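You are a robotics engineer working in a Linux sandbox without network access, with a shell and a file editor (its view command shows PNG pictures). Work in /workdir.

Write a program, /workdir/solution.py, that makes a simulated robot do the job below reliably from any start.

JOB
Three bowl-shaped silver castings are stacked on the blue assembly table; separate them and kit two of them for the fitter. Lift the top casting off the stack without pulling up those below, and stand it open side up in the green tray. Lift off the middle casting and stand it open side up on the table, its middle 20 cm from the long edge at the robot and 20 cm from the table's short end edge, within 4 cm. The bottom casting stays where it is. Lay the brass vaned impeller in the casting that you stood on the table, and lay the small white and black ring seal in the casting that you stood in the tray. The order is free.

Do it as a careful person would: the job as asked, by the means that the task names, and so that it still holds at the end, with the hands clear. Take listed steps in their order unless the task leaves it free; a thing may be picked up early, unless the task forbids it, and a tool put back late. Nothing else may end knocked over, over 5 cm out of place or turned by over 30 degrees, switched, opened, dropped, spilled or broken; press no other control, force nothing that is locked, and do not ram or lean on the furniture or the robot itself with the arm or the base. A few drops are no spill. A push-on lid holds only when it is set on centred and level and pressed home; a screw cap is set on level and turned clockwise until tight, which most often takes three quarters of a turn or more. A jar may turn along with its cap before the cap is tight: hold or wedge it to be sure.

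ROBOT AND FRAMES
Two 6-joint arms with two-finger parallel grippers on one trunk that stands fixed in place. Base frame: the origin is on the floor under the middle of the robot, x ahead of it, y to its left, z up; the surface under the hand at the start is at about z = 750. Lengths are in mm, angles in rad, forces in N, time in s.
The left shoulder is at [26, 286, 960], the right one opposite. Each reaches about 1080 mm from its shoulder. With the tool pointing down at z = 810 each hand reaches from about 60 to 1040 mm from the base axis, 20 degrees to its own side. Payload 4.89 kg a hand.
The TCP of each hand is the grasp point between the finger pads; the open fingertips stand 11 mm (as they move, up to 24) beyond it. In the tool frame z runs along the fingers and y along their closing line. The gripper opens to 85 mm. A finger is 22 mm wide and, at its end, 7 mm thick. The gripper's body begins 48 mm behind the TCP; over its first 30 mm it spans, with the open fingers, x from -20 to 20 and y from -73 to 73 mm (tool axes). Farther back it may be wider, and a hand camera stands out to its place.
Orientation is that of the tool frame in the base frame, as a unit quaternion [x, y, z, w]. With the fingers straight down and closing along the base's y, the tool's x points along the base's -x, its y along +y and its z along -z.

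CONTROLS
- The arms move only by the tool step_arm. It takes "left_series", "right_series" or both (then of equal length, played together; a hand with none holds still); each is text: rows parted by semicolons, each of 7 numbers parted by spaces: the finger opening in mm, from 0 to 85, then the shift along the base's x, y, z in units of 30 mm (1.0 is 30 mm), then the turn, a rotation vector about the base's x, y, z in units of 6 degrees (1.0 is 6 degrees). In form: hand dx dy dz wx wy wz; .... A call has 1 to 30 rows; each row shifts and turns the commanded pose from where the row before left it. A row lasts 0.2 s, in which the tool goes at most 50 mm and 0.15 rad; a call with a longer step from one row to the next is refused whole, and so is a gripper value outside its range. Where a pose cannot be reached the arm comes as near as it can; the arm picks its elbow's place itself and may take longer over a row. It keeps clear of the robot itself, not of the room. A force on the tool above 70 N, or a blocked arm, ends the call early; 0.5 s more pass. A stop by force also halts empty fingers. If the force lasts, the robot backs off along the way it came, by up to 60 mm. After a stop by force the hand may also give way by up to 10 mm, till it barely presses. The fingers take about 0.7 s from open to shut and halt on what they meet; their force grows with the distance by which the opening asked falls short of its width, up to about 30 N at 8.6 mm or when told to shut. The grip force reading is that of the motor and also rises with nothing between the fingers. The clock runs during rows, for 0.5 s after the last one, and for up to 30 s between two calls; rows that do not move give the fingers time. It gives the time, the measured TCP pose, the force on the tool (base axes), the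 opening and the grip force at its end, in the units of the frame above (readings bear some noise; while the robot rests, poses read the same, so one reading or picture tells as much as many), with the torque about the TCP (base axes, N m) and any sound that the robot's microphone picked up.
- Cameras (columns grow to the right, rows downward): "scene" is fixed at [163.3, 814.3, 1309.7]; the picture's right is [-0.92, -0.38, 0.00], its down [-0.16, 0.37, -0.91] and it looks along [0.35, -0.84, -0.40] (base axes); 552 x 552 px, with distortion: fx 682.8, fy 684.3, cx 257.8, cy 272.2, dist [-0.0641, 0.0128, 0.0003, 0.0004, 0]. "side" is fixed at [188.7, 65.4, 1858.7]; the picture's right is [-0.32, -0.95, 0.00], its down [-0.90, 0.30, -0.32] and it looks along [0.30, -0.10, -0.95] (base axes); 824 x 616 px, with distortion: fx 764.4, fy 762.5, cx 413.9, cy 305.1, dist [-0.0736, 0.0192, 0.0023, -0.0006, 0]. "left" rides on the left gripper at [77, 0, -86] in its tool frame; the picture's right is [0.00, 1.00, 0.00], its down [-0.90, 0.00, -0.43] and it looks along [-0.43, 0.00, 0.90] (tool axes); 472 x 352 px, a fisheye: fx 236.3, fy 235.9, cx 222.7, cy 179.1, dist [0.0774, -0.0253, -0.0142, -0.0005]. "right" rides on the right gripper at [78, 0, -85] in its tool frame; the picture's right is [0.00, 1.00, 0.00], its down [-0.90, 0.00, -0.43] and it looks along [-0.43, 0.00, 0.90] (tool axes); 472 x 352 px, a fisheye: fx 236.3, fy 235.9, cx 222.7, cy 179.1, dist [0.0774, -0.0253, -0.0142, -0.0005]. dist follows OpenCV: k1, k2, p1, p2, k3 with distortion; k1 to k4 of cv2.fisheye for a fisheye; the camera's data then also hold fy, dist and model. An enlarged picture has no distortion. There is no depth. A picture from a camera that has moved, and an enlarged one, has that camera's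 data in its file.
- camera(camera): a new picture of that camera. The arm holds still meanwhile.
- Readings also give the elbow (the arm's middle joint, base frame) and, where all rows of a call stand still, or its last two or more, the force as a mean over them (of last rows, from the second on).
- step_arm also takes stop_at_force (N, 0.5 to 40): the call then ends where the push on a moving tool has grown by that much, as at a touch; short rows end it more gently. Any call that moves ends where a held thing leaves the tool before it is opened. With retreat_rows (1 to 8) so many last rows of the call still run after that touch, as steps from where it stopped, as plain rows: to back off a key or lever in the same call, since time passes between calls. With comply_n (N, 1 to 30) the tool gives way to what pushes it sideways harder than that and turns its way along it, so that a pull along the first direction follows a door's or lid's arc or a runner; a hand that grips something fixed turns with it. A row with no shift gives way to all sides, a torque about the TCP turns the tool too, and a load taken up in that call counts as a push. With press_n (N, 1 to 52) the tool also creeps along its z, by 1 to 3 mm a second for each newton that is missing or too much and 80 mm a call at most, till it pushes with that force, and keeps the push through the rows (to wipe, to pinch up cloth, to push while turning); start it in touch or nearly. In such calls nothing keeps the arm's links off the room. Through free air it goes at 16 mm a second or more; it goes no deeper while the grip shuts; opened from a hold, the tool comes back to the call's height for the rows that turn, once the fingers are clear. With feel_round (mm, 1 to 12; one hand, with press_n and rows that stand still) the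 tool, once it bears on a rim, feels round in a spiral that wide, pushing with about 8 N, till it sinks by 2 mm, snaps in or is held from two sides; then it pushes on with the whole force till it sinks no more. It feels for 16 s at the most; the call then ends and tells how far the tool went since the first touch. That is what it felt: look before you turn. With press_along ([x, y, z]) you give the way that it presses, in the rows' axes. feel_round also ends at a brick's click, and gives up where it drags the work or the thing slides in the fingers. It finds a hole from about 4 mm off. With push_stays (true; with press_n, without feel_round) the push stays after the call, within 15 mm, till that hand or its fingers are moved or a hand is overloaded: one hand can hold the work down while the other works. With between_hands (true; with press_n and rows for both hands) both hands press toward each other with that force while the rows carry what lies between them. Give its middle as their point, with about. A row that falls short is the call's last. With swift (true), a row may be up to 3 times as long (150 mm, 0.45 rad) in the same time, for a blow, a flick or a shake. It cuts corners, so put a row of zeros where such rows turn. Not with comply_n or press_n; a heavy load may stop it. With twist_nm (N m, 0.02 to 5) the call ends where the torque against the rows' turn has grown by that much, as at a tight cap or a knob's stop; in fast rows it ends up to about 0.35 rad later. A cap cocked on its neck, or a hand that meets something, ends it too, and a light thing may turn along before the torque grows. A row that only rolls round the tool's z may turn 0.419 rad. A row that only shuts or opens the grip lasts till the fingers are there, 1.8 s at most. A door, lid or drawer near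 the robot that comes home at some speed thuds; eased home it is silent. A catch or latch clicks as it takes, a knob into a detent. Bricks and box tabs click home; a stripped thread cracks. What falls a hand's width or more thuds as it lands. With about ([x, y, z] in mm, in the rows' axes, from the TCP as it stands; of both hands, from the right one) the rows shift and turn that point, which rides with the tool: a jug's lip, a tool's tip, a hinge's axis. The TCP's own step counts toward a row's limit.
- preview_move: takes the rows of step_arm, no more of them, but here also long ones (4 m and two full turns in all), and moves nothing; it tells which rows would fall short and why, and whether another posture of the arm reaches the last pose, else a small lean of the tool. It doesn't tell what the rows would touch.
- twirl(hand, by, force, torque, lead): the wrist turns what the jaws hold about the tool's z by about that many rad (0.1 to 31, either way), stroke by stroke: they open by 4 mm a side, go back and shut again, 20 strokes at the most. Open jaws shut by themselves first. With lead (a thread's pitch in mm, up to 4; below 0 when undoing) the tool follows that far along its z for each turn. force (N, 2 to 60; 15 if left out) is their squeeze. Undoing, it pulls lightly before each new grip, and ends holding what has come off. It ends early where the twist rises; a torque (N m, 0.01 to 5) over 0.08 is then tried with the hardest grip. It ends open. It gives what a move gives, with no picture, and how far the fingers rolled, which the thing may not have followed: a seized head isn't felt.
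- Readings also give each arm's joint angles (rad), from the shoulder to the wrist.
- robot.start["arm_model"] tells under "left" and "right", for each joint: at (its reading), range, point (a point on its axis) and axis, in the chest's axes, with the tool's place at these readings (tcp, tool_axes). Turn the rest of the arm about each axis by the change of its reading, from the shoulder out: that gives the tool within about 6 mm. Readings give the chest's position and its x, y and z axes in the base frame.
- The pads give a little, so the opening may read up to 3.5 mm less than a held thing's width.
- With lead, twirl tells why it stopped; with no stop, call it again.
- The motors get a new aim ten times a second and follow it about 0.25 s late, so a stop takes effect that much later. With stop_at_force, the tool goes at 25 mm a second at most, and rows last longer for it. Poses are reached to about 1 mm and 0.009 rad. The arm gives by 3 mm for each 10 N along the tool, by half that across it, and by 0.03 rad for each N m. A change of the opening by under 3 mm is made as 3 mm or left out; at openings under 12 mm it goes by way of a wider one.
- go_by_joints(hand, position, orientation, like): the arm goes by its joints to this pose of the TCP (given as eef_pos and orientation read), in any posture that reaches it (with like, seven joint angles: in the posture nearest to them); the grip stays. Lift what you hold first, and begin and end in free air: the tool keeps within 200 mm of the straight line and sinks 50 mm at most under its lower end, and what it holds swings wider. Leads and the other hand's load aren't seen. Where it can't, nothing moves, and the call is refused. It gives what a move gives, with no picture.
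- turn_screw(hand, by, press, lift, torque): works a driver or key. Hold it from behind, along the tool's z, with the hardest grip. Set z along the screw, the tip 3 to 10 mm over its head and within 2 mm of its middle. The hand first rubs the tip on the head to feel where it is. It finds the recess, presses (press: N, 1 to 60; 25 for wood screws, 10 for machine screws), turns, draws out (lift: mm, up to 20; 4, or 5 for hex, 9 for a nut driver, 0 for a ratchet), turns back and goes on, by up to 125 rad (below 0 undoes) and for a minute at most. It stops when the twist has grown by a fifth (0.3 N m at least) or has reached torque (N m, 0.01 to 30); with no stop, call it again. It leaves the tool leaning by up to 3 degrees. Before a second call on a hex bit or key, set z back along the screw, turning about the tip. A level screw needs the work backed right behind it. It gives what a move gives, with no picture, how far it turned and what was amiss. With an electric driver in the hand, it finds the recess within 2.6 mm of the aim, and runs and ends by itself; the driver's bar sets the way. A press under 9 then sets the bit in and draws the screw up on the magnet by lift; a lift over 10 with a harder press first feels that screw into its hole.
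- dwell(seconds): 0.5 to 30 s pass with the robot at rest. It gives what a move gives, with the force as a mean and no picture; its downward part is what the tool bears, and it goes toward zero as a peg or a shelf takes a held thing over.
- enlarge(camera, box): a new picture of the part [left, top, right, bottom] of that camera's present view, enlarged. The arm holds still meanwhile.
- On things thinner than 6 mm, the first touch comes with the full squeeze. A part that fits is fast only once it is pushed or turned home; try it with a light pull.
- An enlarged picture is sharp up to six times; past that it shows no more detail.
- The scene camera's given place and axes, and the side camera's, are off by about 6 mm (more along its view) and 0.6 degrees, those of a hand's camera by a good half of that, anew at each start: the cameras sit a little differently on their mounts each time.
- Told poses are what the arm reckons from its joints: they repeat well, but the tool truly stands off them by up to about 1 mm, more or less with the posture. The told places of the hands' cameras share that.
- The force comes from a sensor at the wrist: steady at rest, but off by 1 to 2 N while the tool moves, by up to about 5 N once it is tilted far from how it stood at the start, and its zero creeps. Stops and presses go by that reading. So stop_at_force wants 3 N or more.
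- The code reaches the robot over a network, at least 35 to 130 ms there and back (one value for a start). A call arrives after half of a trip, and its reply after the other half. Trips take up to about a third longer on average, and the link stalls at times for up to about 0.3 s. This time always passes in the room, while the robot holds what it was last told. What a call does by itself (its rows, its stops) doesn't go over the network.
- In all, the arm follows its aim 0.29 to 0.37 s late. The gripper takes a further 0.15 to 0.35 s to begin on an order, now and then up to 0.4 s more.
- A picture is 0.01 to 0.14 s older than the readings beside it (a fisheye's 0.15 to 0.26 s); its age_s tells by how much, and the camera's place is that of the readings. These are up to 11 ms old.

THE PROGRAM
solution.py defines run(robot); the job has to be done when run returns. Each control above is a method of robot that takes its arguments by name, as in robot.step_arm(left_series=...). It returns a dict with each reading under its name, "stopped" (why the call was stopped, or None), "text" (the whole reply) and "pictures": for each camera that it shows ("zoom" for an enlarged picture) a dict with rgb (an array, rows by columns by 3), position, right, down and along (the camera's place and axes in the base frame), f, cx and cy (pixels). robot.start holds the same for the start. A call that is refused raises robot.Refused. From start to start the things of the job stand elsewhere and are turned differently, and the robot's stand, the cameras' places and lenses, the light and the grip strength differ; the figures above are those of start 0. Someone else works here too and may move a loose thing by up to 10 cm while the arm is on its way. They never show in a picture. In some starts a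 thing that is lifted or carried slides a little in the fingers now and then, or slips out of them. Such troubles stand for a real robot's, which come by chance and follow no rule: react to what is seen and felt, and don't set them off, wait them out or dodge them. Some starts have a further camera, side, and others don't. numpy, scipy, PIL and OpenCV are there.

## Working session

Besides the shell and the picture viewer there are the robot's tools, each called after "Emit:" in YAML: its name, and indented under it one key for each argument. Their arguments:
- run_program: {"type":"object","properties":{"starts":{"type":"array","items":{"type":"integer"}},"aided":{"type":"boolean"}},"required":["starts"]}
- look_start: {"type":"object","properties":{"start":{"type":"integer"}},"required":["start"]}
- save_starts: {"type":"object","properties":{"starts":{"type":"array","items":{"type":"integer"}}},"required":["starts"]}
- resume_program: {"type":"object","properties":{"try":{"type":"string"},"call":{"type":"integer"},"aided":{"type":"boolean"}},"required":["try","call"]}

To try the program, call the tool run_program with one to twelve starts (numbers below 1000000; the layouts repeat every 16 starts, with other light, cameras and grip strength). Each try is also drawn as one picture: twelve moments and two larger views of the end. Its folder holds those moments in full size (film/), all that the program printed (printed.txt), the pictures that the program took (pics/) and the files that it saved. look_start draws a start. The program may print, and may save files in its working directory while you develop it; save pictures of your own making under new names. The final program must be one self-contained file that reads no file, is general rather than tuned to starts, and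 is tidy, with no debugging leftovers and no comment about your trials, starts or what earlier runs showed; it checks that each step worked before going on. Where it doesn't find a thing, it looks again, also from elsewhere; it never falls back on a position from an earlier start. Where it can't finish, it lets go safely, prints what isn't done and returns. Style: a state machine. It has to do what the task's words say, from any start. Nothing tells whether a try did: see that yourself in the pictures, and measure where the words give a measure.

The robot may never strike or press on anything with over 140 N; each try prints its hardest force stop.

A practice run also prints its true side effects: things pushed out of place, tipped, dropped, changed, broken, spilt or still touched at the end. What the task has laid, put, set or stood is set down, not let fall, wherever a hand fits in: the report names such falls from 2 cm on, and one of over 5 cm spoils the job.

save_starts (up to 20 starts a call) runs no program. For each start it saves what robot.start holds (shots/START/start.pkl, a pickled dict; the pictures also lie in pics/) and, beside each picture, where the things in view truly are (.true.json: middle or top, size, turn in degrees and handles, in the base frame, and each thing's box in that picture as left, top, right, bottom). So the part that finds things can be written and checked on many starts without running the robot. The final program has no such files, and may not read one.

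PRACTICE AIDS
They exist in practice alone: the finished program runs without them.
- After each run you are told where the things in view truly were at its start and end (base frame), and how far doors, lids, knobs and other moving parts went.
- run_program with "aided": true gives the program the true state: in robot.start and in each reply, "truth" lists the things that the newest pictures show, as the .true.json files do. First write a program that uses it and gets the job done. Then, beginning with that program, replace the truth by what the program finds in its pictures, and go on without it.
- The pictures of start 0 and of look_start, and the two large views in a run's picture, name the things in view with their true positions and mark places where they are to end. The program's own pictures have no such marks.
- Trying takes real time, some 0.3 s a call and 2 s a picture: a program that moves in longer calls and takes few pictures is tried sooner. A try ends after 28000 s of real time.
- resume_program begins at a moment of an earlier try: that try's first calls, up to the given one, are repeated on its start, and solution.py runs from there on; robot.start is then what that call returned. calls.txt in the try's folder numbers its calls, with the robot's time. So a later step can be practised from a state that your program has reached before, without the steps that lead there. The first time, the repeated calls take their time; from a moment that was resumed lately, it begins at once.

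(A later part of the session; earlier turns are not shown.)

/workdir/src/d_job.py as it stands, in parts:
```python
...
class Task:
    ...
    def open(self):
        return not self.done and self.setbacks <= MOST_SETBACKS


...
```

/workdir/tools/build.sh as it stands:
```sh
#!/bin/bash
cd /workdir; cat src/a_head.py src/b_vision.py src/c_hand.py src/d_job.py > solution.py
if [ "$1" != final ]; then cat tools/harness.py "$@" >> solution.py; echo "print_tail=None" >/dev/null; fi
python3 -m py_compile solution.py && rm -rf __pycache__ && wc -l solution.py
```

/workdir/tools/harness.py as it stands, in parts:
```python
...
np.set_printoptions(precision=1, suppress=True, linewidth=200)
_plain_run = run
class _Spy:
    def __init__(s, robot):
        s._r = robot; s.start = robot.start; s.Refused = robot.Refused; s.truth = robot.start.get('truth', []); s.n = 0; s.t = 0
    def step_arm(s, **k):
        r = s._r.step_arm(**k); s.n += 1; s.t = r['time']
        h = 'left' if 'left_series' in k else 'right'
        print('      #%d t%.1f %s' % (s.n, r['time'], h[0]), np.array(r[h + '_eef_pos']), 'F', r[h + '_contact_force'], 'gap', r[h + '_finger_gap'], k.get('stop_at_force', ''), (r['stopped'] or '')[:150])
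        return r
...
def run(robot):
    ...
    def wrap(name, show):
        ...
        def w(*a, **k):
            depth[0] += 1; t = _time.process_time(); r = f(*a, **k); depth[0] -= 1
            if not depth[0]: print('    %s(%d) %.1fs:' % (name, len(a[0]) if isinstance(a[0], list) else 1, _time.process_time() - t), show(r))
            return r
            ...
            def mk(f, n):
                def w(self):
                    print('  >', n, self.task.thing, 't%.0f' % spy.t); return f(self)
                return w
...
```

```bash
cd /workdir && cat src/d_job.py
```

```text
# ----------------------------------------------------------------------------------- state machine

class State(Enum):
    SURVEY = auto()
    CHOOSE = auto()
    FIND_CASTING = auto()
    GRIP_CASTING = auto()
    CARRY_CASTING = auto()
    STAND_CASTING = auto()
    CHECK_CASTING = auto()
    FIND_PART = auto()
    GRIP_PART = auto()
    CARRY_PART = auto()
    LAY_PART = auto()
    CHECK_PART = auto()
    RECOVER = auto()
    INSPECT = auto()
    FINISH = auto()
    END = auto()


@dataclass
class Task:
    """One thing to be moved. With aside, its next trip only goes to a free place on the table."""
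    thing: str
    hand: Hand
    words: str
    casting: str
    done: bool = False
    aside: bool = False
    setbacks: int = 0

    @property
    def open(self):
        return not self.done and self.setbacks <= MOST_SETBACKS


class Job:
    def __init__(self, robot):
        self.robot = robot
        self.hands = left, right = Hand(robot, "left"), Hand(robot, "right")
        self.tasks = {task.thing: task for task in (
            Task("top", left, "stand the top casting in the tray", "top"),
            Task("middle", right, "stand the middle casting on its spot", "middle"),
            Task("impeller", right, "lay the impeller in the casting on the table", "middle"),
            Task("seal", left, "lay the seal in the casting in the tray", "top"))}
        self.parts = {"impeller": Part(30.0, 15.5, 80.0, 5.0, find_impellers),
                      "seal": Part(13.0, 18.0, 50.0, 4.0, find_seals)}
        self.castings = {}
        self.corner = self.table_yaw = self.tray = None
        self.task = self.tasks["top"]
        self.lost = {"table", "tray", "top", "impeller", "seal"}
        self.grip_pose = self.place = None
        self.inspections = 0

    def run(self):
        state = State.SURVEY
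        while state is not State.END:
            try:
                state = getattr(self, state.name.lower())()
            except (Setback, self.robot.Refused) as trouble:
                print(f"{state.name} ({self.task.thing}): {trouble}")
                self.task.setbacks += 1
                if state is State.FINISH:
                    state = State.END
                elif self.task.setbacks > MOST_SETBACKS + 3:
                    state = State.FINISH
                else:
                    state = State.RECOVER
        for task in self.tasks.values():
            print(f"{'done' if task.done else 'NOT DONE'}: {task.words}")

    # ---- what is known of the table

    @property
    def hand(self):
        return self.task.hand

    def on_table(self, ahead, aside):
        return self.corner + ahead * heading(self.table_yaw) + aside * heading(self.table_yaw + np.pi / 2)

    @property
    def spot(self):
        return self.on_table(SPOT_FROM_EDGES, SPOT_FROM_EDGES)

    def over_table(self, point):
        if self.corner is None:
            return False
        offset = point - self.corner
        inside = min(offset @ heading(self.table_yaw), offset @ heading(self.table_yaw + np.pi / 2)) > 0
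        return inside and np.all(point[:2] > WORK_LOW[:2]) and np.all(point[:2] < WORK_HIGH[:2])

    def support(self, point):
        """The height of what a part at this place would lie on."""
        rims = [rim for rim in self.castings.values() if flat_distance(point, rim.centre) < RIM_INNER]
        if rims:
            return max(rim.centre[2] for rim in rims) - CASTING_DEPTH
        return TABLE_Z + (TRAY_FLOOR if self.tray and self.tray.room(point) > 0 else 0)

    def obstacles(self, without=None):
        """Points on all the known things. A casting that is only guessed at counts as taller."""
        held = self.task.thing if self.hand.load else None
        clouds = [np.zeros((0, 3))] + ([self.tray.outline()] if self.tray else [])
        for name, rim in self.castings.items():
            if name not in (without, held):
                clouds += [rim.outline()] + ([] if rim.score else [rim.outline() + 20 * UP])
        clouds += [part.outline() for name, part in self.parts.items()
                   if name not in (without, held) and part.foot is not None]
        return np.vstack(clouds)

    def free_place(self, radius):
        """The nearest place on the table with room for a thing of this radius and a hand."""
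        cloud = np.vstack([self.obstacles(self.task.thing), self.spot + RIM_OUTER * hoop(UP, 36), self.spot])
        places = [self.on_table(ahead, aside) for ahead in np.arange(radius + 50, 480, 15)
                  for aside in np.arange(radius + 50, 600, 15)]
        places = [p for p in places if self.support(p) == TABLE_Z and (not self.tray or self.tray.room(p) < 0)]
        return max(places, key=lambda p: min(np.linalg.norm((cloud - p)[:, :2], axis=1).min(), radius + 50)
                   - 0.03 * flat_distance(p, self.hand.position))

    def note_casting(self, name, rim):
        """Keeps a casting's pose and, while it is on the stack, guesses at those below it."""
        self.castings[name] = rim
        self.lost.discard(name)
        below = STACK[STACK.index(name) + 1:]
        for depth, other in enumerate(below):
            if other not in self.castings or (not self.castings[other].score and self.on_stack(rim)):
                self.castings[other] = Rim(rim.base - depth * CASTING_HEIGHT * UP, UP)

    def on_stack(self, rim):
        return rim.lowest > TABLE_Z + 35 and flat_distance(rim.centre, self.castings["bottom"].centre) < RIM_OUTER

    def is_another(self, name, rim):
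        return any(np.linalg.norm(rim.centre - other.centre) < 32
                   for key, other in self.castings.items() if key != name)

    def stands_right(self, name):
        rim = self.castings[name]
        if name == "top":
            level, placed = TABLE_Z + TRAY_FLOOR, self.tray.room(rim.centre) > BODY_RADIUS - 8
        else:
            level, placed = TABLE_Z, flat_distance(rim.centre, self.spot) < 22
        return placed and rim.tilt < np.radians(6) and abs(rim.base[2] - level) < 9

    # ---- moving and looking

    def go(self, position, frame, hand=None):
        (hand or self.hand).travel(position, frame, self.obstacles())

    def park(self, hand):
        if np.linalg.norm(hand.position - PARKING[hand.side]) > 10:
            self.go(PARKING[hand.side], FINGERS_DOWN, hand)

    def make_way(self, hand):
        for other in self.hands:
            if other is not hand:
                self.park(other)

    def stance(self, point):
        """The tool's frame for work over a point. Far out on its own side the left hand leans
        inward, so that its wrist keeps off what stands beyond the tray."""
        if self.hand.side == "left" and point[1] > 100:
            return tool_frame(-np.pi / 2, [0, np.sin(WRIST_LEAN), -np.cos(WRIST_LEAN)])
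        return FINGERS_DOWN

    def look_at(self, point, frame, distance, sidestep=0.0):
        camera = point - frame @ (SIGHT_IN_TOOL * distance + [0, sidestep, 0])
        self.go(camera - frame @ CAMERA_IN_TOOL, frame)
        return self.hand.look()

    def locate_casting(self, name):
        """Measures a casting in two close pictures, and gives the pictures."""
        guess = self.castings[name]
        for _ in range(2):
            frame = self.stance(guess.centre) if guess.tilt < 0.25 else tool_frame(0, -guess.axis - 0.3 * UP)
            views = [self.look_at(guess.centre, frame, 260)]
            rims = self.rims_near(name, views, guess, [115, 115, 60])
            if not rims or rims[0].score < 0.45:
                break
            guess = rims[0]
            if flat_distance(guess.centre, self.castings[name].centre) > 45:
                self.castings[name] = guess
                views = [self.look_at(guess.centre, frame, 260)]
            views.append(self.look_at(guess.centre, frame, 215, 45 * np.sign(frame[1, 1] + frame[0, 1])))
            rims = self.rims_near(name, views, guess, [20, 20, 25])
            if rims and rims[0].score > CLEAR_RIM:
                self.note_casting(name, rims[0])
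                return views
        self.lost.add(name)
        raise Setback(f"the {name} casting is not where it was")

    def rims_near(self, name, views, guess, span):
        return [rim for rim in find_rims(views, guess.centre - span, guess.centre + span) if not self.is_another(name, rim)]

    def parts_in(self, name, view):
        """Sightings of a part in a view, each on the level that it must be lying on."""
        levels = {TABLE_Z} | {rim.centre[2] - CASTING_DEPTH for rim in self.castings.values() if rim.score}
        found = []
        for level in sorted(levels):
            if all(level - other > 15 for other in levels if other < level):
                found += [(at_height(foot, self.support(foot)), score) for foot, score in self.parts[name].find(view, level)
                          if self.over_table(foot) and abs(self.support(foot) - level) <= 15]
        return [foot for foot, _ in sorted(found, key=lambda f: -f[1])]

    def part_near(self, name, view, point, reach):
        return next((foot for foot in self.parts_in(name, view) if flat_distance(foot, point) < reach), None)

    # ---- states: finding things and choosing the next step

    def survey(self):
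        """Looks from one lookout after the other until nothing is missing."""
        views = []
        if self.corner is None:
            views = [hand.view(self.robot.start["pictures"][hand.side])
                     for hand in self.hands if hand.reading is self.robot.start and hand.side in self.robot.start["pictures"]]
        for count, (side, x, y) in enumerate(LOOKOUTS):
            hand = next(hand for hand in self.hands if hand.side == side)
            self.make_way(hand)
            self.go(np.array([x, y, LOOKOUT_Z]), FINGERS_DOWN, hand)
            views.append(hand.look())
            if count:
                self.spot_things(views, 0.7 if count < 3 else 0.5)
            if count and not self.lost:
                return State.CHOOSE
        self.spot_things(self.fixed_views(), 0.7)
        for name in sorted(self.lost):
            print(f"not found: {name}")
        return State.CHOOSE

    def fixed_views(self):
        return [View(self.robot.camera(camera=name)["pictures"][name])
                for name in ("scene", "side") if name in self.robot.start["pictures"]]

    def spot_things(self, views, least_score):
        if "table" in self.lost and (found := find_table_corner(views)):
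            self.corner, self.table_yaw = found
            self.lost.remove("table")
        if "tray" in self.lost and (found := find_tray(views)):
            self.tray = found
            self.lost.remove("tray")
        for name in self.lost & set(STACK):
            low = at_height(WORK_LOW, TABLE_Z + CASTING_HEIGHT * (1 if self.castings else 2) - 5)
            rims = [rim for rim in find_rims(views[-2:], low, WORK_HIGH)
                    if rim.score > least_score and self.over_table(rim.centre) and not self.is_another(name, rim)]
            if rims:
                self.note_casting(name, rims[0])
        for name in self.lost & set(self.parts):
            for view in reversed(views):
                if feet := self.parts_in(name, view):
                    self.parts[name].foot = feet[0]
                    self.lost.remove(name)
                    break

    def can_start(self, task):
        needs = {"top": {"table", "tray"}, "middle": {"table"}}.get(task.thing, set()) | {task.thing}
        if not task.open or needs & self.lost:
            return False
        if task.thing == "middle":
            return "top" in self.castings and not self.on_stack(self.castings["top"])
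        return task.thing == "top" or self.tasks[task.casting].done

    def choose(self):
        task = next((task for task in self.tasks.values() if self.can_start(task)), None)
        if task is None:
            return State.INSPECT if self.inspections < 2 else State.FINISH
        if task.thing in STACK:
            for name, part in self.parts.items():
                if self.tasks[name].open and name not in self.lost and self.in_the_way(part, task.thing):
                    task = self.tasks[name]
                    task.aside = True
                    break
        self.task = task
        self.make_way(task.hand)
        return State.FIND_CASTING if task.thing in STACK else State.FIND_PART

    def in_the_way(self, part, casting):
        if part.foot[2] > TABLE_Z + TRAY_FLOOR:
            return False
        if casting == "top":
            return self.tray.room(part.foot) > 0
        return flat_distance(part.foot, self.spot) < BODY_RADIUS + part.radius + 10

    # ---- states: a casting

    def find_casting(self):
        self.hand.set_opening(85)
        self.locate_casting(self.task.thing)
        if self.stands_right(self.task.thing):
            self.task.done = True
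            return State.CHOOSE
        return State.GRIP_CASTING

    def plan_rim_grip(self, rim):
        """Grips the wall, if it can at the rim's high side. The fingers slant in under the flange at
        the angle at which the casting hangs in them, so that shutting them does not twist it."""
        cloud = self.obstacles(self.task.thing)
        options = []
        for outward in hoop(rim.axis, 72):
            z_axis = -(np.cos(GRIP_SLANT) * rim.axis + np.sin(GRIP_SLANT) * outward)
            y_axis = np.sin(GRIP_SLANT) * rim.axis - np.cos(GRIP_SLANT) * outward
            position = rim.centre + (RIM_OUTER + RIM_INNER) / 2 * outward - 3 * rim.axis + GRIP_DEPTH * z_axis
            for sign in (1, -1):
                frame = np.column_stack([np.cross(sign * y_axis, z_axis), sign * y_axis, z_axis])
                if abs(yaw_of(frame)) < YAW_LIMIT:
                    room = self.hand.clearance(position, frame, cloud, WALL_OPENING)
                    merit = min(room, 10) + 30 * outward[2] + 2 * outward @ HAND_SIDE - 0.3 * abs(yaw_of(frame))
                    options.append((merit - 100 * (room < 2), position, frame))
        merit, position, frame = max(options, key=lambda option: option[0])
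        if merit < -50:
            raise Setback("there is no room for the fingers at the rim")
        return position, frame

    def grip_casting(self):
        hand, name = self.hand, self.task.thing
        rim = self.castings[name]
        position, frame = self.plan_rim_grip(rim)
        hand.set_opening(WALL_OPENING)
        self.go(position - 65 * frame[:, 2], frame)
        seen = refine_rim([hand.look()], rim)
        if seen.score < CLEAR_RIM - 0.15 or np.linalg.norm(seen.centre - rim.centre) > 6:
            raise Setback("the casting has moved")
        if hand.feel(position, force=5.0, stride=3.5):
            raise Setback("the fingers met something on the way down")
        empty = hand.upward_force()
        hand.set_opening(0)
        if not WALL_GAP[0] < hand.gap < WALL_GAP[1]:
            raise Setback(f"the fingers shut to {hand.gap:.0f} mm, which is not the wall")
        hand.shift(22 * UP, stride=5)
        weight = empty - hand.upward_force()
        if weight > 1.7 * CASTING_WEIGHT:
            hand.feel(position)
            raise Setback(f"it weighs {weight:.1f} N, so the one below is coming along")
        hand.load = rim.seen_from(position, frame)
        return State.CARRY_CASTING

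    def measure_held_casting(self):
        """Sees how the casting hangs in the fingers by now, and gives the picture."""
        hand = self.hand
        if hand.gap < WALL_GAP[0]:
            raise Setback("the casting is no longer in the fingers")
        view = hand.look()
        expected = hand.load.moved(hand.position, hand.frame)
        seen = refine_rim([view], expected)
        if seen.score < CLEAR_RIM - 0.15:
            rims = find_rims([view], expected.centre - 36, expected.centre + 36, np.radians(30), expected.axis)
            seen = max(rims + [seen], key=lambda rim: rim.score)
        if seen.score > 0.4:
            hand.load = seen.seen_from(hand.position, hand.frame)
        return view

    def plan_stand(self, places):
        """The place, and the hand's pose, at which the held casting stands level with most room."""
        hand, cloud = self.hand, self.obstacles()
        level = swing(hand.frame @ hand.load.axis, UP).as_matrix() @ hand.frame
        options = []
        for yaw in np.arange(-YAW_LIMIT, YAW_LIMIT, np.radians(10)):
            frame = Rotation.from_rotvec(UP * (yaw - yaw_of(level))).as_matrix() @ level
            side = unit(at_height(-frame @ hand.load.base, 0))
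            for place in places:
                position = place - frame @ hand.load.base
                room = hand.clearance(position, frame, cloud, RELEASE_OPENING)
                merit = min(room, 14) + 6 * side @ HAND_SIDE + 0.05 * place @ HAND_SIDE
                options.append((merit - 2 * abs(yaw - yaw_of(level)), place, position, frame))
        return max(options, key=lambda option: option[0])[1:]

    def standing_places(self):
        if self.task.aside:
            return [self.free_place(RIM_OUTER)]
        if self.task.thing == "middle":
            return [self.spot]
        return [self.tray.point(along, across) + TRAY_FLOOR * UP for along in (-28, 0, 28) for across in (-8, 0, 8)]

    def carry_casting(self):
        """Brings the casting, level, to just over its place, and sees that the place is still right."""
        hand = self.hand
        to_tray = self.task.thing == "top" and not self.task.aside
        hover = (TRAY_HEIGHT + 24 if to_tray else 42) * UP
        self.measure_held_casting()
        places = self.standing_places()
        for _ in range(4):
            self.place, position, frame = self.plan_stand(places)
            self.go(position + hover, frame)
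            view = self.measure_held_casting()
            held = hand.load.moved(hand.position, hand.frame)
            if to_tray:
                self.check_tray(view)
                if self.tray.room(self.place) < BODY_RADIUS + 12:
                    places = self.standing_places()
                    continue
            if held.tilt < np.radians(2.5) and flat_distance(held.base, self.place) < 4:
                return State.STAND_CASTING
            places = [self.place]
        raise Setback("the casting does not hang level over its place")

    def check_tray(self, view):
        tray = find_tray([view]) or find_tray([view] + self.fixed_views())
        if tray is None:
            raise Setback("the tray is not in sight")
        self.tray = tray

    def stand_casting(self):
        hand, name = self.hand, self.task.thing
        height = hand.load.moved(hand.position, hand.frame).lowest - self.place[2]
        landing = hand.position - height * UP
        hanging = hand.upward_force()
        touched = hand.feel(landing + 10 * UP, stride=4.0) or hand.feel(landing - 14 * UP, stride=2.0)
        if hand.gap < WALL_GAP[0]:
            raise Setback("the casting is no longer in the fingers")
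        if not touched or hand.position[2] > landing[2] + 11:
            hand.shift(25 * UP, stride=8)
            raise Setback("the casting did not land at the height of its place")
        for _ in range(6):
            if hand.upward_force() - hanging > 0.7 * CASTING_WEIGHT:
                break
            hand.shift(-1.5 * UP)
        self.castings[name] = Rim(self.place + CASTING_HEIGHT * UP, UP, 1.0)
        self.let_go(RELEASE_OPENING, 62)
        return State.CHECK_CASTING

    def let_go(self, opening, retreat):
        hand = self.hand
        hand.load = None
        hand.set_opening(opening)
        hand.shift(-retreat * hand.frame[:, 2], stride=12)

    def check_casting(self):
        name = self.task.thing
        self.hand.set_opening(85)
        views = self.locate_casting(name)
        if self.task.aside:
            self.task.aside = False
            self.lost |= {"tray"} | {part for part in self.parts if not self.tasks[part].done}
            return State.SURVEY
        if name == "top":
            self.tray = find_tray(views) or self.tray
        if not self.stands_right(name):
            raise Setback("the casting does not stand as it should")
        self.task.done = True
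        if name == "middle" and not self.castings["bottom"].score:
            self.locate_casting("bottom")
        return State.CHOOSE

    # ---- states: a part

    def plan_part_grip(self, part):
        """The upright grip whose turn leaves the most room round the fingers."""
        cloud = self.obstacles(self.task.thing)
        position = part.foot + part.foot_reach * UP
        options = []
        for opening in (part.opening, 2 * part.radius + 9):
            for yaw in np.arange(-YAW_LIMIT, YAW_LIMIT, np.radians(5)):
                frame = tool_frame(yaw)
                room = min(self.hand.clearance(position, frame, cloud, o) for o in (opening, 2 * part.radius))
                options.append((min(room, 18) + 0.2 * opening - abs(yaw - yaw_of(self.hand.frame)), room, frame, opening))
        _, room, frame, opening = max(options, key=lambda option: option[0])
        if room < 1:
            raise Setback("there is no room for the fingers round the part")
        return position, frame, opening

    def find_part(self):
        name = self.task.thing
        part = self.parts[name]
        self.hand.set_opening(85)
        foot = self.part_near(name, self.look_at(part.foot, self.stance(part.foot), 260), part.foot, 150)
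        if foot is None:
            self.lost.add(name)
            raise Setback(f"the {name} is not where it was")
        part.foot = foot
        if not self.task.aside and flat_distance(foot, self.castings[self.task.casting].centre) < RIM_INNER:
            return State.CHECK_PART
        return State.GRIP_PART

    def grip_part(self):
        hand, name = self.hand, self.task.thing
        part = self.parts[name]
        for _ in range(3):
            position, frame, opening = self.plan_part_grip(part)
            hand.set_opening(opening)
            self.go(position + 60 * UP, frame)
            foot = self.part_near(name, hand.look(), part.foot, 120)
            if foot is None:
                raise Setback(f"the {name} is not under the hand")
            moved, part.foot = flat_distance(foot, part.foot), foot
            if moved < 8:
                break
        else:
            raise Setback(f"the {name} does not keep still")
        position = part.foot + part.foot_reach * UP
        hand.glide([(position + 55 * UP, frame)])
        if hand.feel(position, force=5.0, stride=3.5):
            raise Setback("the fingers met something on the way down")
        hand.set_opening(0)
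        if not 0.55 < hand.gap / (2 * part.radius) < 1.2:
            raise Setback(f"the fingers shut to {hand.gap:.0f} mm, which is not the {name}")
        hand.load = part
        hand.shift(25 * UP, stride=8)
        return State.CARRY_PART

    def still_holding(self):
        load = self.hand.load
        return self.hand.gap > (WALL_GAP[0] if isinstance(load, Rim) else load.radius)

    def carry_part(self):
        """Brings the part over the middle of its casting, which is measured anew on the way."""
        hand, part = self.hand, self.parts[self.task.thing]
        if self.task.aside:
            self.place, frame = self.free_place(part.radius), hand.frame
        else:
            self.locate_casting(self.task.casting)
            rim = self.castings[self.task.casting]
            frame = self.stance(rim.centre)
            self.place = rim.centre - CASTING_DEPTH * UP + at_height(45 * frame[:, 2], 0)
        self.go(self.place - part.foot_reach * frame[:, 2] + (CASTING_DEPTH + 30) * UP, frame)
        if not self.still_holding():
            raise Setback(f"the {self.task.thing} is no longer in the fingers")
        if not self.task.aside:
            seen = refine_rim([hand.look()], rim)
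            if seen.score < 0.45 or flat_distance(seen.centre, rim.centre) > 7:
                raise Setback("the casting has moved")
        return State.LAY_PART

    def lay_part(self):
        hand, part = self.hand, self.parts[self.task.thing]
        landing = self.place - part.foot_reach * hand.frame[:, 2]
        touched = hand.feel(landing + 16 * UP, stride=4.5) or hand.feel(landing - 4 * UP, force=3.5, stride=1.5)
        if not self.still_holding():
            raise Setback(f"the {self.task.thing} is no longer in the fingers")
        if touched and hand.position[2] > landing[2] + 17:
            hand.shift(25 * UP, stride=8)
            raise Setback("the hand met something above the place")
        part.foot = self.place
        hand.load = None
        hand.set_opening(hand.gap + 9)
        hand.shift((CASTING_DEPTH + 25) * UP, stride=12)
        return State.CHECK_PART

    def check_part(self):
        if self.task.aside:
            self.task.aside = False
            return State.CHOOSE
        self.check_kit(self.task)
        return State.CHOOSE

    def check_kit(self, task):
        """Sees whether a casting still stands right and whether its part lies in it."""
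        self.hand.set_opening(85)
        views = self.locate_casting(task.casting)
        if task.casting == "top":
            self.tray = find_tray(views) or self.tray
        self.tasks[task.casting].done = self.stands_right(task.casting)
        centre = self.castings[task.casting].centre
        feet = [foot for view in views if (foot := self.part_near(task.thing, view, centre, RIM_INNER)) is not None]
        task.done = bool(feet)
        if not feet:
            self.lost.add(task.thing)
            raise Setback(f"the {task.thing} is not in the casting")
        self.parts[task.thing].foot = feet[0]

    # ---- states: trouble and the end

    def recover(self):
        """Goes on with what is still in the hand, or else lets go, backs off and looks again."""
        hand, task = self.hand, self.task
        hand.set_opening(hand.opening)
        if hand.load and self.still_holding():
            task.aside = task.aside or task.setbacks % 2 == 0 or not task.open
            return State.CARRY_CASTING if isinstance(hand.load, Rim) else State.CARRY_PART
        if hand.load:
            self.lost.add(task.thing)
            hand.load = None
        if hand.opening == 0:
            hand.set_opening(min(85, hand.gap + 22))
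        if hand.clearance(hand.position, hand.frame, self.obstacles()) < TRAVEL_MARGIN:
            hand.shift(-60 * hand.frame[:, 2], stride=12)
        task.aside = False
        return State.SURVEY if self.lost & {task.thing, task.casting} else State.CHOOSE

    def inspect(self):
        """A last look at each kit that was made before the other."""
        self.inspections += 1
        for task in [self.tasks[name] for name in self.parts if self.tasks[name].done and self.tasks[name] is not self.task]:
            self.task = task
            self.make_way(task.hand)
            self.check_kit(task)
        return State.CHOOSE if any(map(self.can_start, self.tasks.values())) else State.FINISH

    def finish(self):
        if self.hand.load and self.still_holding():
            self.hand.feel(at_height(self.hand.position, TABLE_Z))
            self.let_go(min(85, self.hand.gap + 20), 62)
        for hand in sorted(self.hands, key=lambda hand: hand is not self.hand):
            self.park(hand)
        return State.END


def run(robot):
    Job(robot).run()
```

```bash
cd /workdir && ls runs runs/006_start0 && cut -c1-220 runs/006_start0/printed.txt | grep -v "cam " 
```

```text
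runs:
002_start0
003_start0
006_start0

runs/006_start0:
calls.txt
film
film.png
pics
printed.txt
solution.py
view_000.pkl
view_003.pkl
view_006.pkl
view_009.pkl
view_011.pkl
view_014.pkl
view_020.pkl
view_022.pkl
view_033.pkl
view_035.pkl
view_039.pkl
view_041.pkl
view_044.pkl
view_050.pkl
view_052.pkl
view_063.pkl
view_065.pkl
view_067.pkl
view_069.pkl
view_072.pkl
view_075.pkl
view_081.pkl
view_083.pkl
view_085.pkl
view_092.pkl
view_094.pkl
view_098.pkl
view_101.pkl
view_107.pkl
view_109.pkl
view_111.pkl
view_118.pkl
view_120.pkl
view_124.pkl
view_126.pkl
  > SURVEY top t0
      #1 t2.7 l [ 400.   379.9 1190. ] F [0.0, -0.5, -0.2] gap 85.3  
      #2 t4.6 r [ 419.6 -219.7 1150.9] F [0.0, -0.9, 0.4] gap 85.3  
      #4 t7.0 r [ 400.  -380.2 1189.4] F [0.1, 0.3, 0.1] gap 85.3  
      #5 t9.5 l [ 459.7  170.  1150. ] F [-0.3, -0.1, 0.1] gap 85.3  
    find_table_corner(4) 0.1s: (array([ 298.2, -464.7,  750. ]), np.float64(0.0))
    find_tray(4) 0.8s: (array([651.5, 246.3, 750. ]), 116, array([-2.5, -0.7,  0. ]))
    find_rims(2) 1.8s: ['[502.9 -32.1 922.9] tilt 29.2 score 0.80 err [-4.3  1.4 -1.1]']
    find_seals(1) 0.1s: [(array([474.7,  74.5, 750. ]), 0.47, array([-1.3,  1.5,  0. ]))]
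    find_seals(1) 0.1s: []
    find_impellers(1) 0.0s: [(array([ 360.5, -340.1,  750. ]), 0.9, array([-2.5,  6.9,  0. ]))]
    find_impellers(1) 0.0s: []
  > CHOOSE top t10
  > FIND_CASTING top t10
      #7 t13.9 l [ 459.6  170.2 1150. ] F [-0.2, -0.2, 0.1] gap 85.3  
      #8 t16.2 l [ 485.3   18.2 1084.7] F [0.4, 0.3, -0.5] gap 85.3  
    find_rims(1) 0.6s: ['[508.8 -27.8 921.2] tilt 36.3 score 0.94 err [ 0.5  1.  -0.8]']
      #10 t18.7 l [ 509.3  -32.9 1057.9] F [0.3, 0.3, -0.3] gap 85.3  
    find_rims(2) 0.5s: ['[509.  -27.9 921.1] tilt 36.3 score 0.95 err [ 0.8  1.  -0.9]']
  > GRIP_CASTING top t19
      #12 t21.2 l [ 509.3  -32.8 1057.8] F [0.5, 0.8, -0.2] gap 48.4  
      #13 t23.3 l [ 519.5  -66.5 1009.8] F [0.5, 0.6, -0.5] gap 48.4  
    refine_rim(1) 0.0s: [509.5 -28.1 920.9] tilt 36.1 score 0.94 err [ 1.4  0.9 -1.1]
      #15 t27.9 l [530.8 -81.8 946.6] F [0.3, 0.4, -0.6] gap 48.4 5.0 
      #16 t29.2 l [530.7 -81.8 946.8] F [0.3, 0.7, -0.4] gap 48.4  
      #17 t31.1 l [530.9 -82.9 947.3] F [1.3, -2.3, 0.7] gap 18.0  
      #18 t33.4 l [530.8 -82.1 969. ] F [0.3, -0.5, -4.9] gap 18.0  
      #19 t34.7 l [530.8 -81.6 968.9] F [0.3, -0.5, -5.6] gap 18.0  
  > CARRY_CASTING top t35
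    refine_rim(1) 0.0s: [509.9 -26.2 942.1] tilt 35.5 score 0.96 err [ 1.7  1.1 -2.2]
      #21 t39.9 l [644.2 154.1 868.1] F [-0.5, -1.5, -3.1] gap 17.7  
    refine_rim(1) 0.0s: [655.9 217.2 880.6] tilt 0.3 score 0.95 err [ 1.7  1.1 -1.4]
    find_tray(1) 0.5s: (array([653.6, 248.3, 750. ]), 116, array([-0.4,  1.3,  0. ]))
  > STAND_CASTING top t40
      #23 t41.9 l [644.2 154.2 867.7] F [-0.4, -1.1, -2.8] gap 17.7  
      #24 t45.4 l [644.7 154.5 814.6] F [-0.7, -0.7, -3.1] gap 17.7 4.0 
      #25 t47.9 l [644.7 154.4 801.6] F [-0.6, -1.1, -1.2] gap 17.7 4.0 stopped in row 10 (left hand): the force on the tool changed by as much as was asked; the commanded pose now lies on the row's line, as far along as
      #26 t49.2 l [644.7 154.4 801.6] F [-1.0, -0.8, -2.2] gap 17.7  
      #27 t50.9 l [644.7 154.4 801.6] F [-0.8, -1.0, 1.2] gap 17.7  
      #28 t52.2 l [644.7 154.3 801.6] F [-0.6, -0.6, 1.0] gap 17.7  
      #29 t54.5 l [644.7 154.3 801.6] F [-0.7, -0.8, 1.1] gap 38.0  
      #30 t57.0 l [641.7 135.6 858.8] F [-0.3, -0.7, 0.8] gap 38.0  
  > CHECK_CASTING top t57
      #31 t58.9 l [641.7 135.6 858.8] F [-0.1, -0.8, 0.9] gap 85.3  
      #32 t62.6 l [655.6 143.8 970.2] F [-0.5, -1.0, 0.6] gap 85.3  
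    find_rims(1) 0.4s: ['[656.5 217.2 815.2] tilt 2.5 score 0.94 err [ 2.5  2.1 -0.7]']
      #34 t64.8 l [611.4 147.7 924.7] F [-0.2, -0.8, 1.5] gap 85.3  
    find_rims(2) 0.5s: ['[657.2 216.9 815.3] tilt 0.6 score 0.93 err [ 2.3  1.2 -0.7]']
    find_tray(2) 1.2s: (array([656. , 248.3, 750. ]), 116, array([2. , 1.3, 0. ]))
  > CHOOSE top t65
      #36 t70.7 l [ 400.   381.1 1190. ] F [0.4, -0.5, -0.1] gap 85.3  
  > FIND_CASTING middle t71
      #37 t72.0 r [ 400.1 -380.1 1189.4] F [-0.3, 0.1, 0.2] gap 85.3  
      #38 t75.3 r [ 551.2  -59.5 1040.2] F [-0.6, -0.8, 1.1] gap 85.3  
    find_rims(1) 0.5s: ['[513.8 -47.2 868.8] tilt 11.7 score 0.92 err [-5.4  0.2 -2.6]']
      #40 t77.7 r [547.3 -93.2 993.1] F [1.0, -0.6, 0.6] gap 85.3  
    find_rims(2) 0.5s: ['[513.3 -47.4 868.5] tilt 11.2 score 0.96 err [-5.6  0.4 -2.9]']
  > GRIP_CASTING middle t78
      #42 t80.2 r [547.3 -93.2 993.2] F [0.9, -0.6, 0.2] gap 48.4  
      #43 t82.1 r [ 530.8 -118.6  932.1] F [-0.5, 0.1, 0.7] gap 48.4  
    refine_rim(1) 0.0s: [512.7 -47.8 867.4] tilt 11.2 score 0.96 err [-6.2  0.1 -4. ]
      #45 t86.8 r [ 530.8 -108.8  867.2] F [0.1, -0.1, 0.4] gap 48.4 5.0 
      #46 t88.0 r [ 530.8 -108.9  867.3] F [-0.1, -0.5, 0.5] gap 48.1  
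      #47 t90.0 r [ 530.8 -109.4  866.6] F [0.5, -1.7, 0.5] gap 14.8  
      #48 t92.3 r [ 531.4 -109.4  889.1] F [0.5, 0.0, -4.4] gap 14.8  
      #49 t93.6 r [ 531.3 -109.4  889.1] F [0.1, 0.1, -4.5] gap 14.8  
  > CARRY_CASTING middle t94
    refine_rim(1) 0.0s: [512.6 -46.  890.7] tilt 10.0 score 0.90 err [-6.6  0.4 -2.8]
      #51 t97.8 r [ 498.3 -329.2  841.3] F [0.6, -0.6, -4.2] gap 14.8  
    refine_rim(1) 0.0s: [ 497.9 -264.4  853.5] tilt 0.3 score 0.91 err [-6.1  2.5 -2.5]
  > STAND_CASTING middle t98
      #53 t99.2 r [ 498.3 -329.2  841.3] F [0.6, -0.4, -3.9] gap 14.8  
      #54 t101.5 r [ 498.2 -329.5  810.1] F [0.5, 0.0, -3.6] gap 14.8 4.0 
      #55 t103.9 r [ 498.3 -329.7  797.1] F [-0.1, 0.9, -2.2] gap 14.8 4.0 stopped in row 9 (right hand): the force on the tool changed by as much as was asked; the commanded pose now lies on the row's line, as far along
      #56 t105.2 r [ 498.3 -329.7  797.1] F [-0.1, 0.9, -3.0] gap 14.8  
      #57 t106.7 r [ 498.3 -329.7  797.1] F [1.2, 1.4, -1.0] gap 14.8  
      #58 t108.0 r [ 498.2 -329.8  797.1] F [1.4, 0.8, -1.9] gap 14.8  
      #59 t110.3 r [ 498.1 -329.8  797.1] F [0.3, 1.0, 0.4] gap 38.0  
      #60 t112.8 r [ 497.3 -349.1  854.1] F [0.3, 0.2, 0.3] gap 38.0  
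  > CHECK_CASTING middle t113
      #61 t114.9 r [ 497.3 -349.   854.1] F [0.3, 0.0, -0.1] gap 84.7  
      #62 t117.1 r [ 523.2 -264.4  981.1] F [-0.4, -0.3, 0.5] gap 84.7  
    find_rims(1) 0.5s: ['[ 498.7 -266.8  808.7] tilt 0.7 score 0.92 err [-4.9  1.2 -3.3]']
      #64 t119.3 r [ 533.8 -312.   933.4] F [0.2, -0.2, 0.1] gap 84.7  
    find_rims(2) 0.6s: ['[ 498.4 -266.9  808.9] tilt 0.8 score 0.94 err [-5.3  1.3 -3.1]']
      #66 t122.7 r [543.8 -57.4 976.6] F [0.3, -0.4, 0.4] gap 84.7  
    find_rims(1) 0.5s: ['[514.1 -49.4 808.9] tilt 1.7 score 0.93 err [-5.   0.6 -3.1]']
      #68 t125.0 r [547.6 -95.1 934.1] F [-0.2, 0.3, 0.9] gap 84.7  
    find_rims(2) 0.5s: ['[514.2 -48.2 808.8] tilt 2.1 score 0.92 err [-5.3  0.8 -3.1]']
  > CHOOSE middle t125
  > FIND_PART impeller t125
      #70 t127.0 r [547.6 -95.  934.1] F [-0.1, 0.1, 0.7] gap 84.7  
      #71 t129.9 r [ 385.1 -339.1  918.7] F [0.7, 0.3, 0.5] gap 84.7  
    find_impellers(1) 0.0s: [(array([ 357.2, -345.5,  750. ]), 0.93, array([-5.8,  1.5,  0. ]))]
  > GRIP_PART impeller t130
      #73 t131.7 r [ 385.2 -339.   918.7] F [0.6, 0.3, 0.6] gap 80.0  
      #74 t133.7 r [ 357.7 -346.   834. ] F [-0.3, -0.3, 1.5] gap 80.0  
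    find_impellers(1) 0.0s: [(array([ 357.7, -343.9,  750. ]), 0.93, array([-5.3,  3.1,  0. ]))]
      #76 t135.2 r [ 358.2 -343.8  829.1] F [0.2, -0.9, 0.6] gap 80.0  
      #77 t139.2 r [ 357.8 -344.1  775.1] F [-0.3, -0.6, 0.8] gap 80.0 5.0 
      #78 t141.4 r [ 357.9 -344.2  775.2] F [0.1, -0.6, 1.0] gap 60.0  
      #79 t143.6 r [ 357.5 -344.3  800. ] F [-0.2, -0.6, -1.0] gap 60.0  
  > CARRY_PART impeller t144
      #80 t147.3 r [ 523.5 -266.6  977.6] F [0.1, -0.7, -0.7] gap 60.0  
    find_rims(1) 0.5s: ['[ 499.4 -266.6  809.4] tilt 3.4 score 0.90 err [-6.3  0.9 -2.6]']
      #82 t149.8 r [ 533.4 -311.6  934. ] F [0.3, 0.8, -0.4] gap 60.0  
    find_rims(2) 0.6s: ['[ 498.8 -266.9  809.1] tilt 0.9 score 0.92 err [-5.6  1.4 -2.9]']
      #84 t152.8 r [ 499.3 -267.2  863.3] F [0.1, -0.7, -0.1] gap 60.0  
    refine_rim(1) 0.0s: [ 498.6 -266.5  809.3] tilt 0.4 score 0.95 err [-5.4  1.7 -2.7]
  > LAY_PART impeller t153
      #86 t156.8 r [ 499.  -267.5  794.6] F [0.6, 0.2, -0.1] gap 60.0 4.0 
      #87 t159.0 r [ 499.1 -267.1  785.4] F [-0.1, -0.6, 0.4] gap 60.0 3.5 stopped in row 8 (right hand): the force on the tool changed by as much as was asked; the commanded pose now lies on the row's line, as far along
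      #88 t160.7 r [ 499.1 -267.1  785.4] F [-0.4, 0.1, 0.7] gap 69.3  
      #89 t163.4 r [ 499.  -266.9  865.3] F [0.0, -0.2, -0.2] gap 69.3  
  > CHECK_PART impeller t163
      #90 t165.1 r [ 499.  -266.9  865.3] F [0.2, -0.6, 0.3] gap 85.3  
      #91 t167.0 r [ 523.9 -267.   977.9] F [0.5, -0.7, -0.5] gap 85.3  
    find_rims(1) 0.5s: ['[ 498.1 -266.7  808.2] tilt 1.5 score 0.94 err [-5.1  1.1 -3.8]']
      #93 t169.3 r [ 531.9 -311.5  933.1] F [0.2, 0.0, 0.8] gap 85.3  
    find_rims(2) 0.5s: ['[ 499.4 -266.1  809.4] tilt 1.9 score 0.92 err [-5.6  1.4 -2.6]']
    find_impellers(1) 0.0s: [(array([ 499.5, -265.3,  750. ]), 0.99, array([-4.5,  1.7, -8. ]))]
    find_impellers(1) 0.0s: [(array([ 499.1, -263.9,  750. ]), 0.98, array([-4.9,  3.1, -8. ]))]
  > CHOOSE impeller t169
      #95 t172.8 r [ 400.2 -380.3 1189.2] F [0.3, 0.1, 0.7] gap 85.3  
  > FIND_PART seal t173
      #96 t174.1 l [ 400.   381.  1189.9] F [0.1, -0.7, 0.0] gap 85.3  
      #97 t177.6 l [500.1  74.1 919.1] F [-0.1, -0.7, 0.1] gap 85.3  
    find_seals(1) 0.1s: [(array([476.4,  74.3, 750. ]), 0.51, array([0.4, 1.3, 0. ]))]
  > GRIP_PART seal t178
      #99 t179.8 l [500.   74.1 919.2] F [-0.2, -0.5, 0.4] gap 50.5  
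      #100 t182.5 l [476.5  73.8 838.3] F [-0.7, -0.5, 0.2] gap 50.5  
    find_seals(1) 0.1s: [(array([476.5,  74.8, 750. ]), 0.62, array([0.5, 1.8, 0. ]))]
      #102 t184.1 l [476.   74.9 833.3] F [-0.2, -0.5, 0.2] gap 50.5  
      #103 t188.0 l [476.   74.7 777.2] F [0.0, -1.0, 0.3] gap 50.5 5.0 
      #104 t189.9 l [476.1  74.6 777.5] F [-1.3, -0.5, 2.8] gap 24.9  
      #105 t192.0 l [476.   74.6 802.5] F [-0.1, -0.6, -0.1] gap 24.9  
  > CARRY_PART seal t192
      #106 t195.7 l [657.2 143.5 968.5] F [-0.3, -1.3, 0.3] gap 24.9  
    find_rims(1) 0.4s: ['[656.5 216.7 814.8] tilt 3.2 score 0.93 err [ 2.6  2.1 -1.2]']
      #108 t198.1 l [611.9 147.4 924.5] F [-0.5, -0.8, 0.4] gap 24.9  
    find_rims(2) 0.5s: ['[657.2 217.6 815.1] tilt 0.7 score 0.92 err [ 2.4  1.3 -0.9]']
      #110 t201.0 l [657.4 223.2 871.6] F [-0.6, -1.5, 1.6] gap 24.9  
    refine_rim(1) 0.0s: [655.9 216.5 814.3] tilt 1.8 score 0.95 err [ 1.3  1.4 -1.7]
  > LAY_PART seal t201
      #112 t205.0 l [657.3 223.1 803. ] F [-0.2, -0.6, 1.0] gap 24.9 4.0 
      #113 t207.6 l [657.5 222.8 792.5] F [-0.4, -0.5, 1.3] gap 24.9 3.5 stopped in row 10 (left hand): the force on the tool changed by as much as was asked; the commanded pose now lies on the row's line, as far along a
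      #114 t209.3 l [657.5 222.8 792.5] F [-0.3, -0.6, 0.6] gap 33.9  
      #115 t212.0 l [657.  223.1 872. ] F [-0.3, -1.5, 0.7] gap 33.9  
  > CHECK_PART seal t212
      #116 t214.1 l [657.  223.1 872. ] F [-0.7, -1.0, 1.0] gap 85.3  
      #117 t216.2 l [657.6 143.5 969.4] F [-0.2, -1.3, 0.3] gap 85.3  
    find_rims(1) 0.4s: ['[656.6 216.7 815.1] tilt 3.1 score 0.94 err [ 2.7  2.  -0.8]']
      #119 t218.4 l [611.5 148.1 924.7] F [0.0, -1.0, 1.2] gap 85.3  
    find_rims(2) 0.5s: ['[657.  217.4 815. ] tilt 0.8 score 0.93 err [ 2.4  1.2 -1. ]']
    find_tray(2) 1.1s: (array([656.1, 248.4, 750. ]), 116, array([2.1, 1.4, 0. ]))
    find_seals(1) 0.1s: [(array([659.1, 234.5, 750. ]), 0.26, array([  1.1,   3.5, -12. ]))]
    find_seals(1) 0.1s: [(array([661.7, 234.2, 750. ]), 0.19, array([  3.7,   3.2, -12. ]))]
  > CHOOSE seal t218
  > INSPECT seal t218
      #121 t224.4 l [ 399.9  380.8 1189.4] F [0.1, -0.5, 0.1] gap 85.3  
      #122 t225.7 r [ 400.3 -380.2 1189.1] F [0.7, 0.3, 0.4] gap 85.3  
      #123 t228.4 r [ 524.  -266.1  978.5] F [-0.1, -0.7, 0.3] gap 85.3  
    find_rims(1) 0.4s: ['[ 498.3 -267.1  808.2] tilt 1.9 score 0.95 err [-4.7  1.1 -3.8]']
      #125 t230.6 r [ 532.9 -312.5  933.4] F [1.3, 0.0, 0.5] gap 85.3  
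    find_rims(2) 0.5s: ['[ 498.1 -267.2  807.4] tilt 2.7 score 0.93 err [-4.6  1.6 -4.6]']
    find_impellers(1) 0.0s: [(array([ 499.7, -265.5,  750. ]), 0.99, array([-4.3,  1.5, -8. ]))]
    find_impellers(1) 0.0s: [(array([ 499.2, -264.1,  750. ]), 0.98, array([-4.8,  2.9, -8. ]))]
  > FINISH impeller t231
      #127 t234.1 r [ 399.6 -379.5 1189.8] F [0.3, -0.3, -0.2] gap 85.3  
done: stand the top casting in the tray
done: stand the middle casting on its spot
done: lay the impeller in the casting on the table
done: lay the seal in the casting in the tray
```

View /workdir/runs/006_start0/film.png

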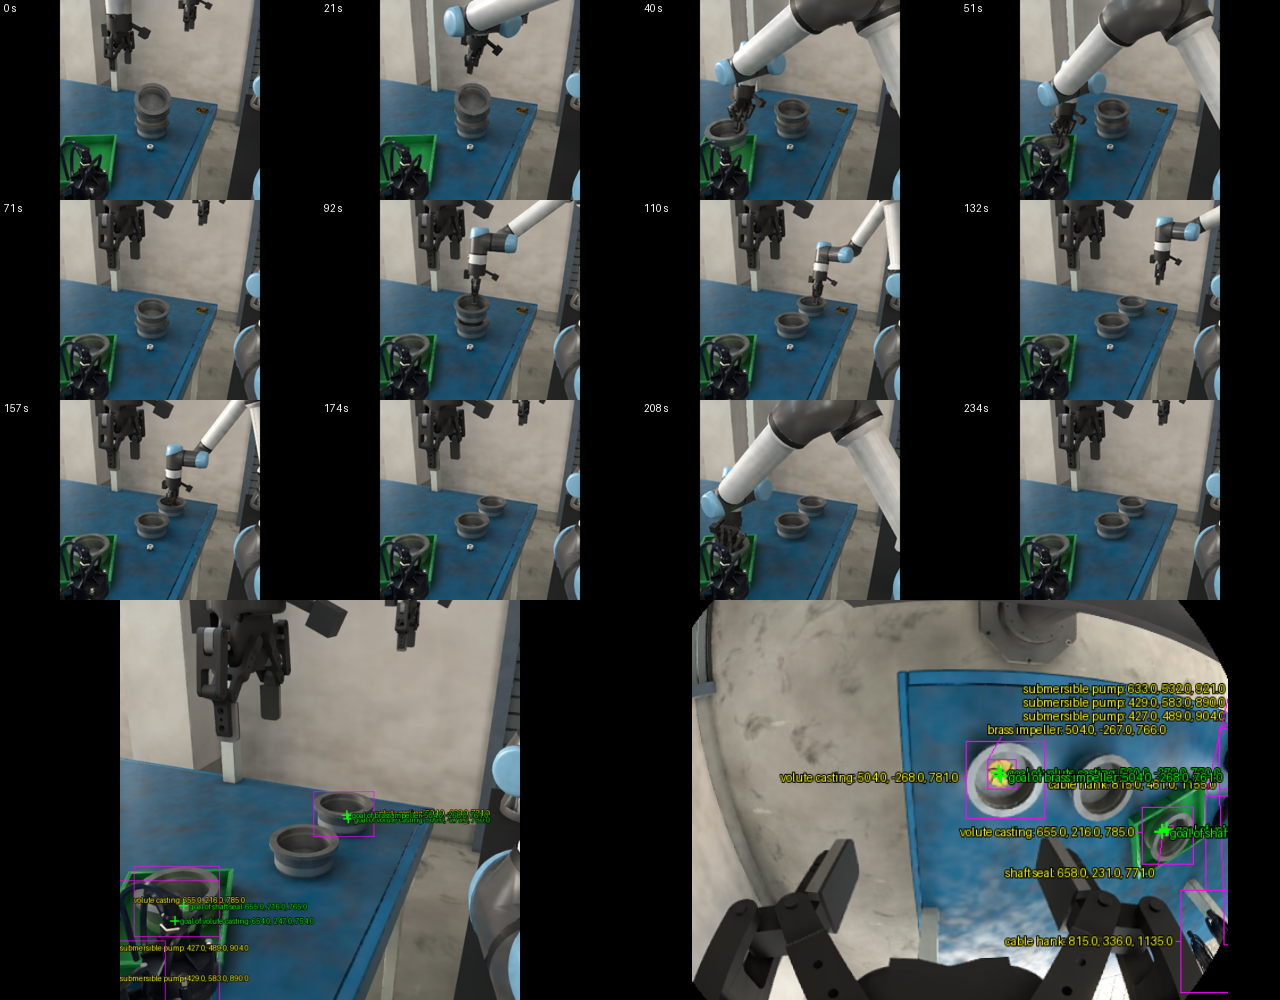

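```bash
cd /workdir && python3 - <<'E'
s=open('tools/harness.py').read()
s=s.replace("_plain_run = run\n","""_plain_run = run
_real_print = print
def _log(*a):
    with open('log.txt', 'a') as f: _real_print(*a, file=f)
def print(*a):
    _real_print(*a); _log('!!!', *a)
""")
s=s.replace("print('      #","_log('      #").replace("print('    %s(%d)","_log('    %s(%d)").replace("print('  >'","_log('  >'")
open('tools/harness.py','w').write(s)
E
tools/build.sh
```

```text
1260 solution.py
```

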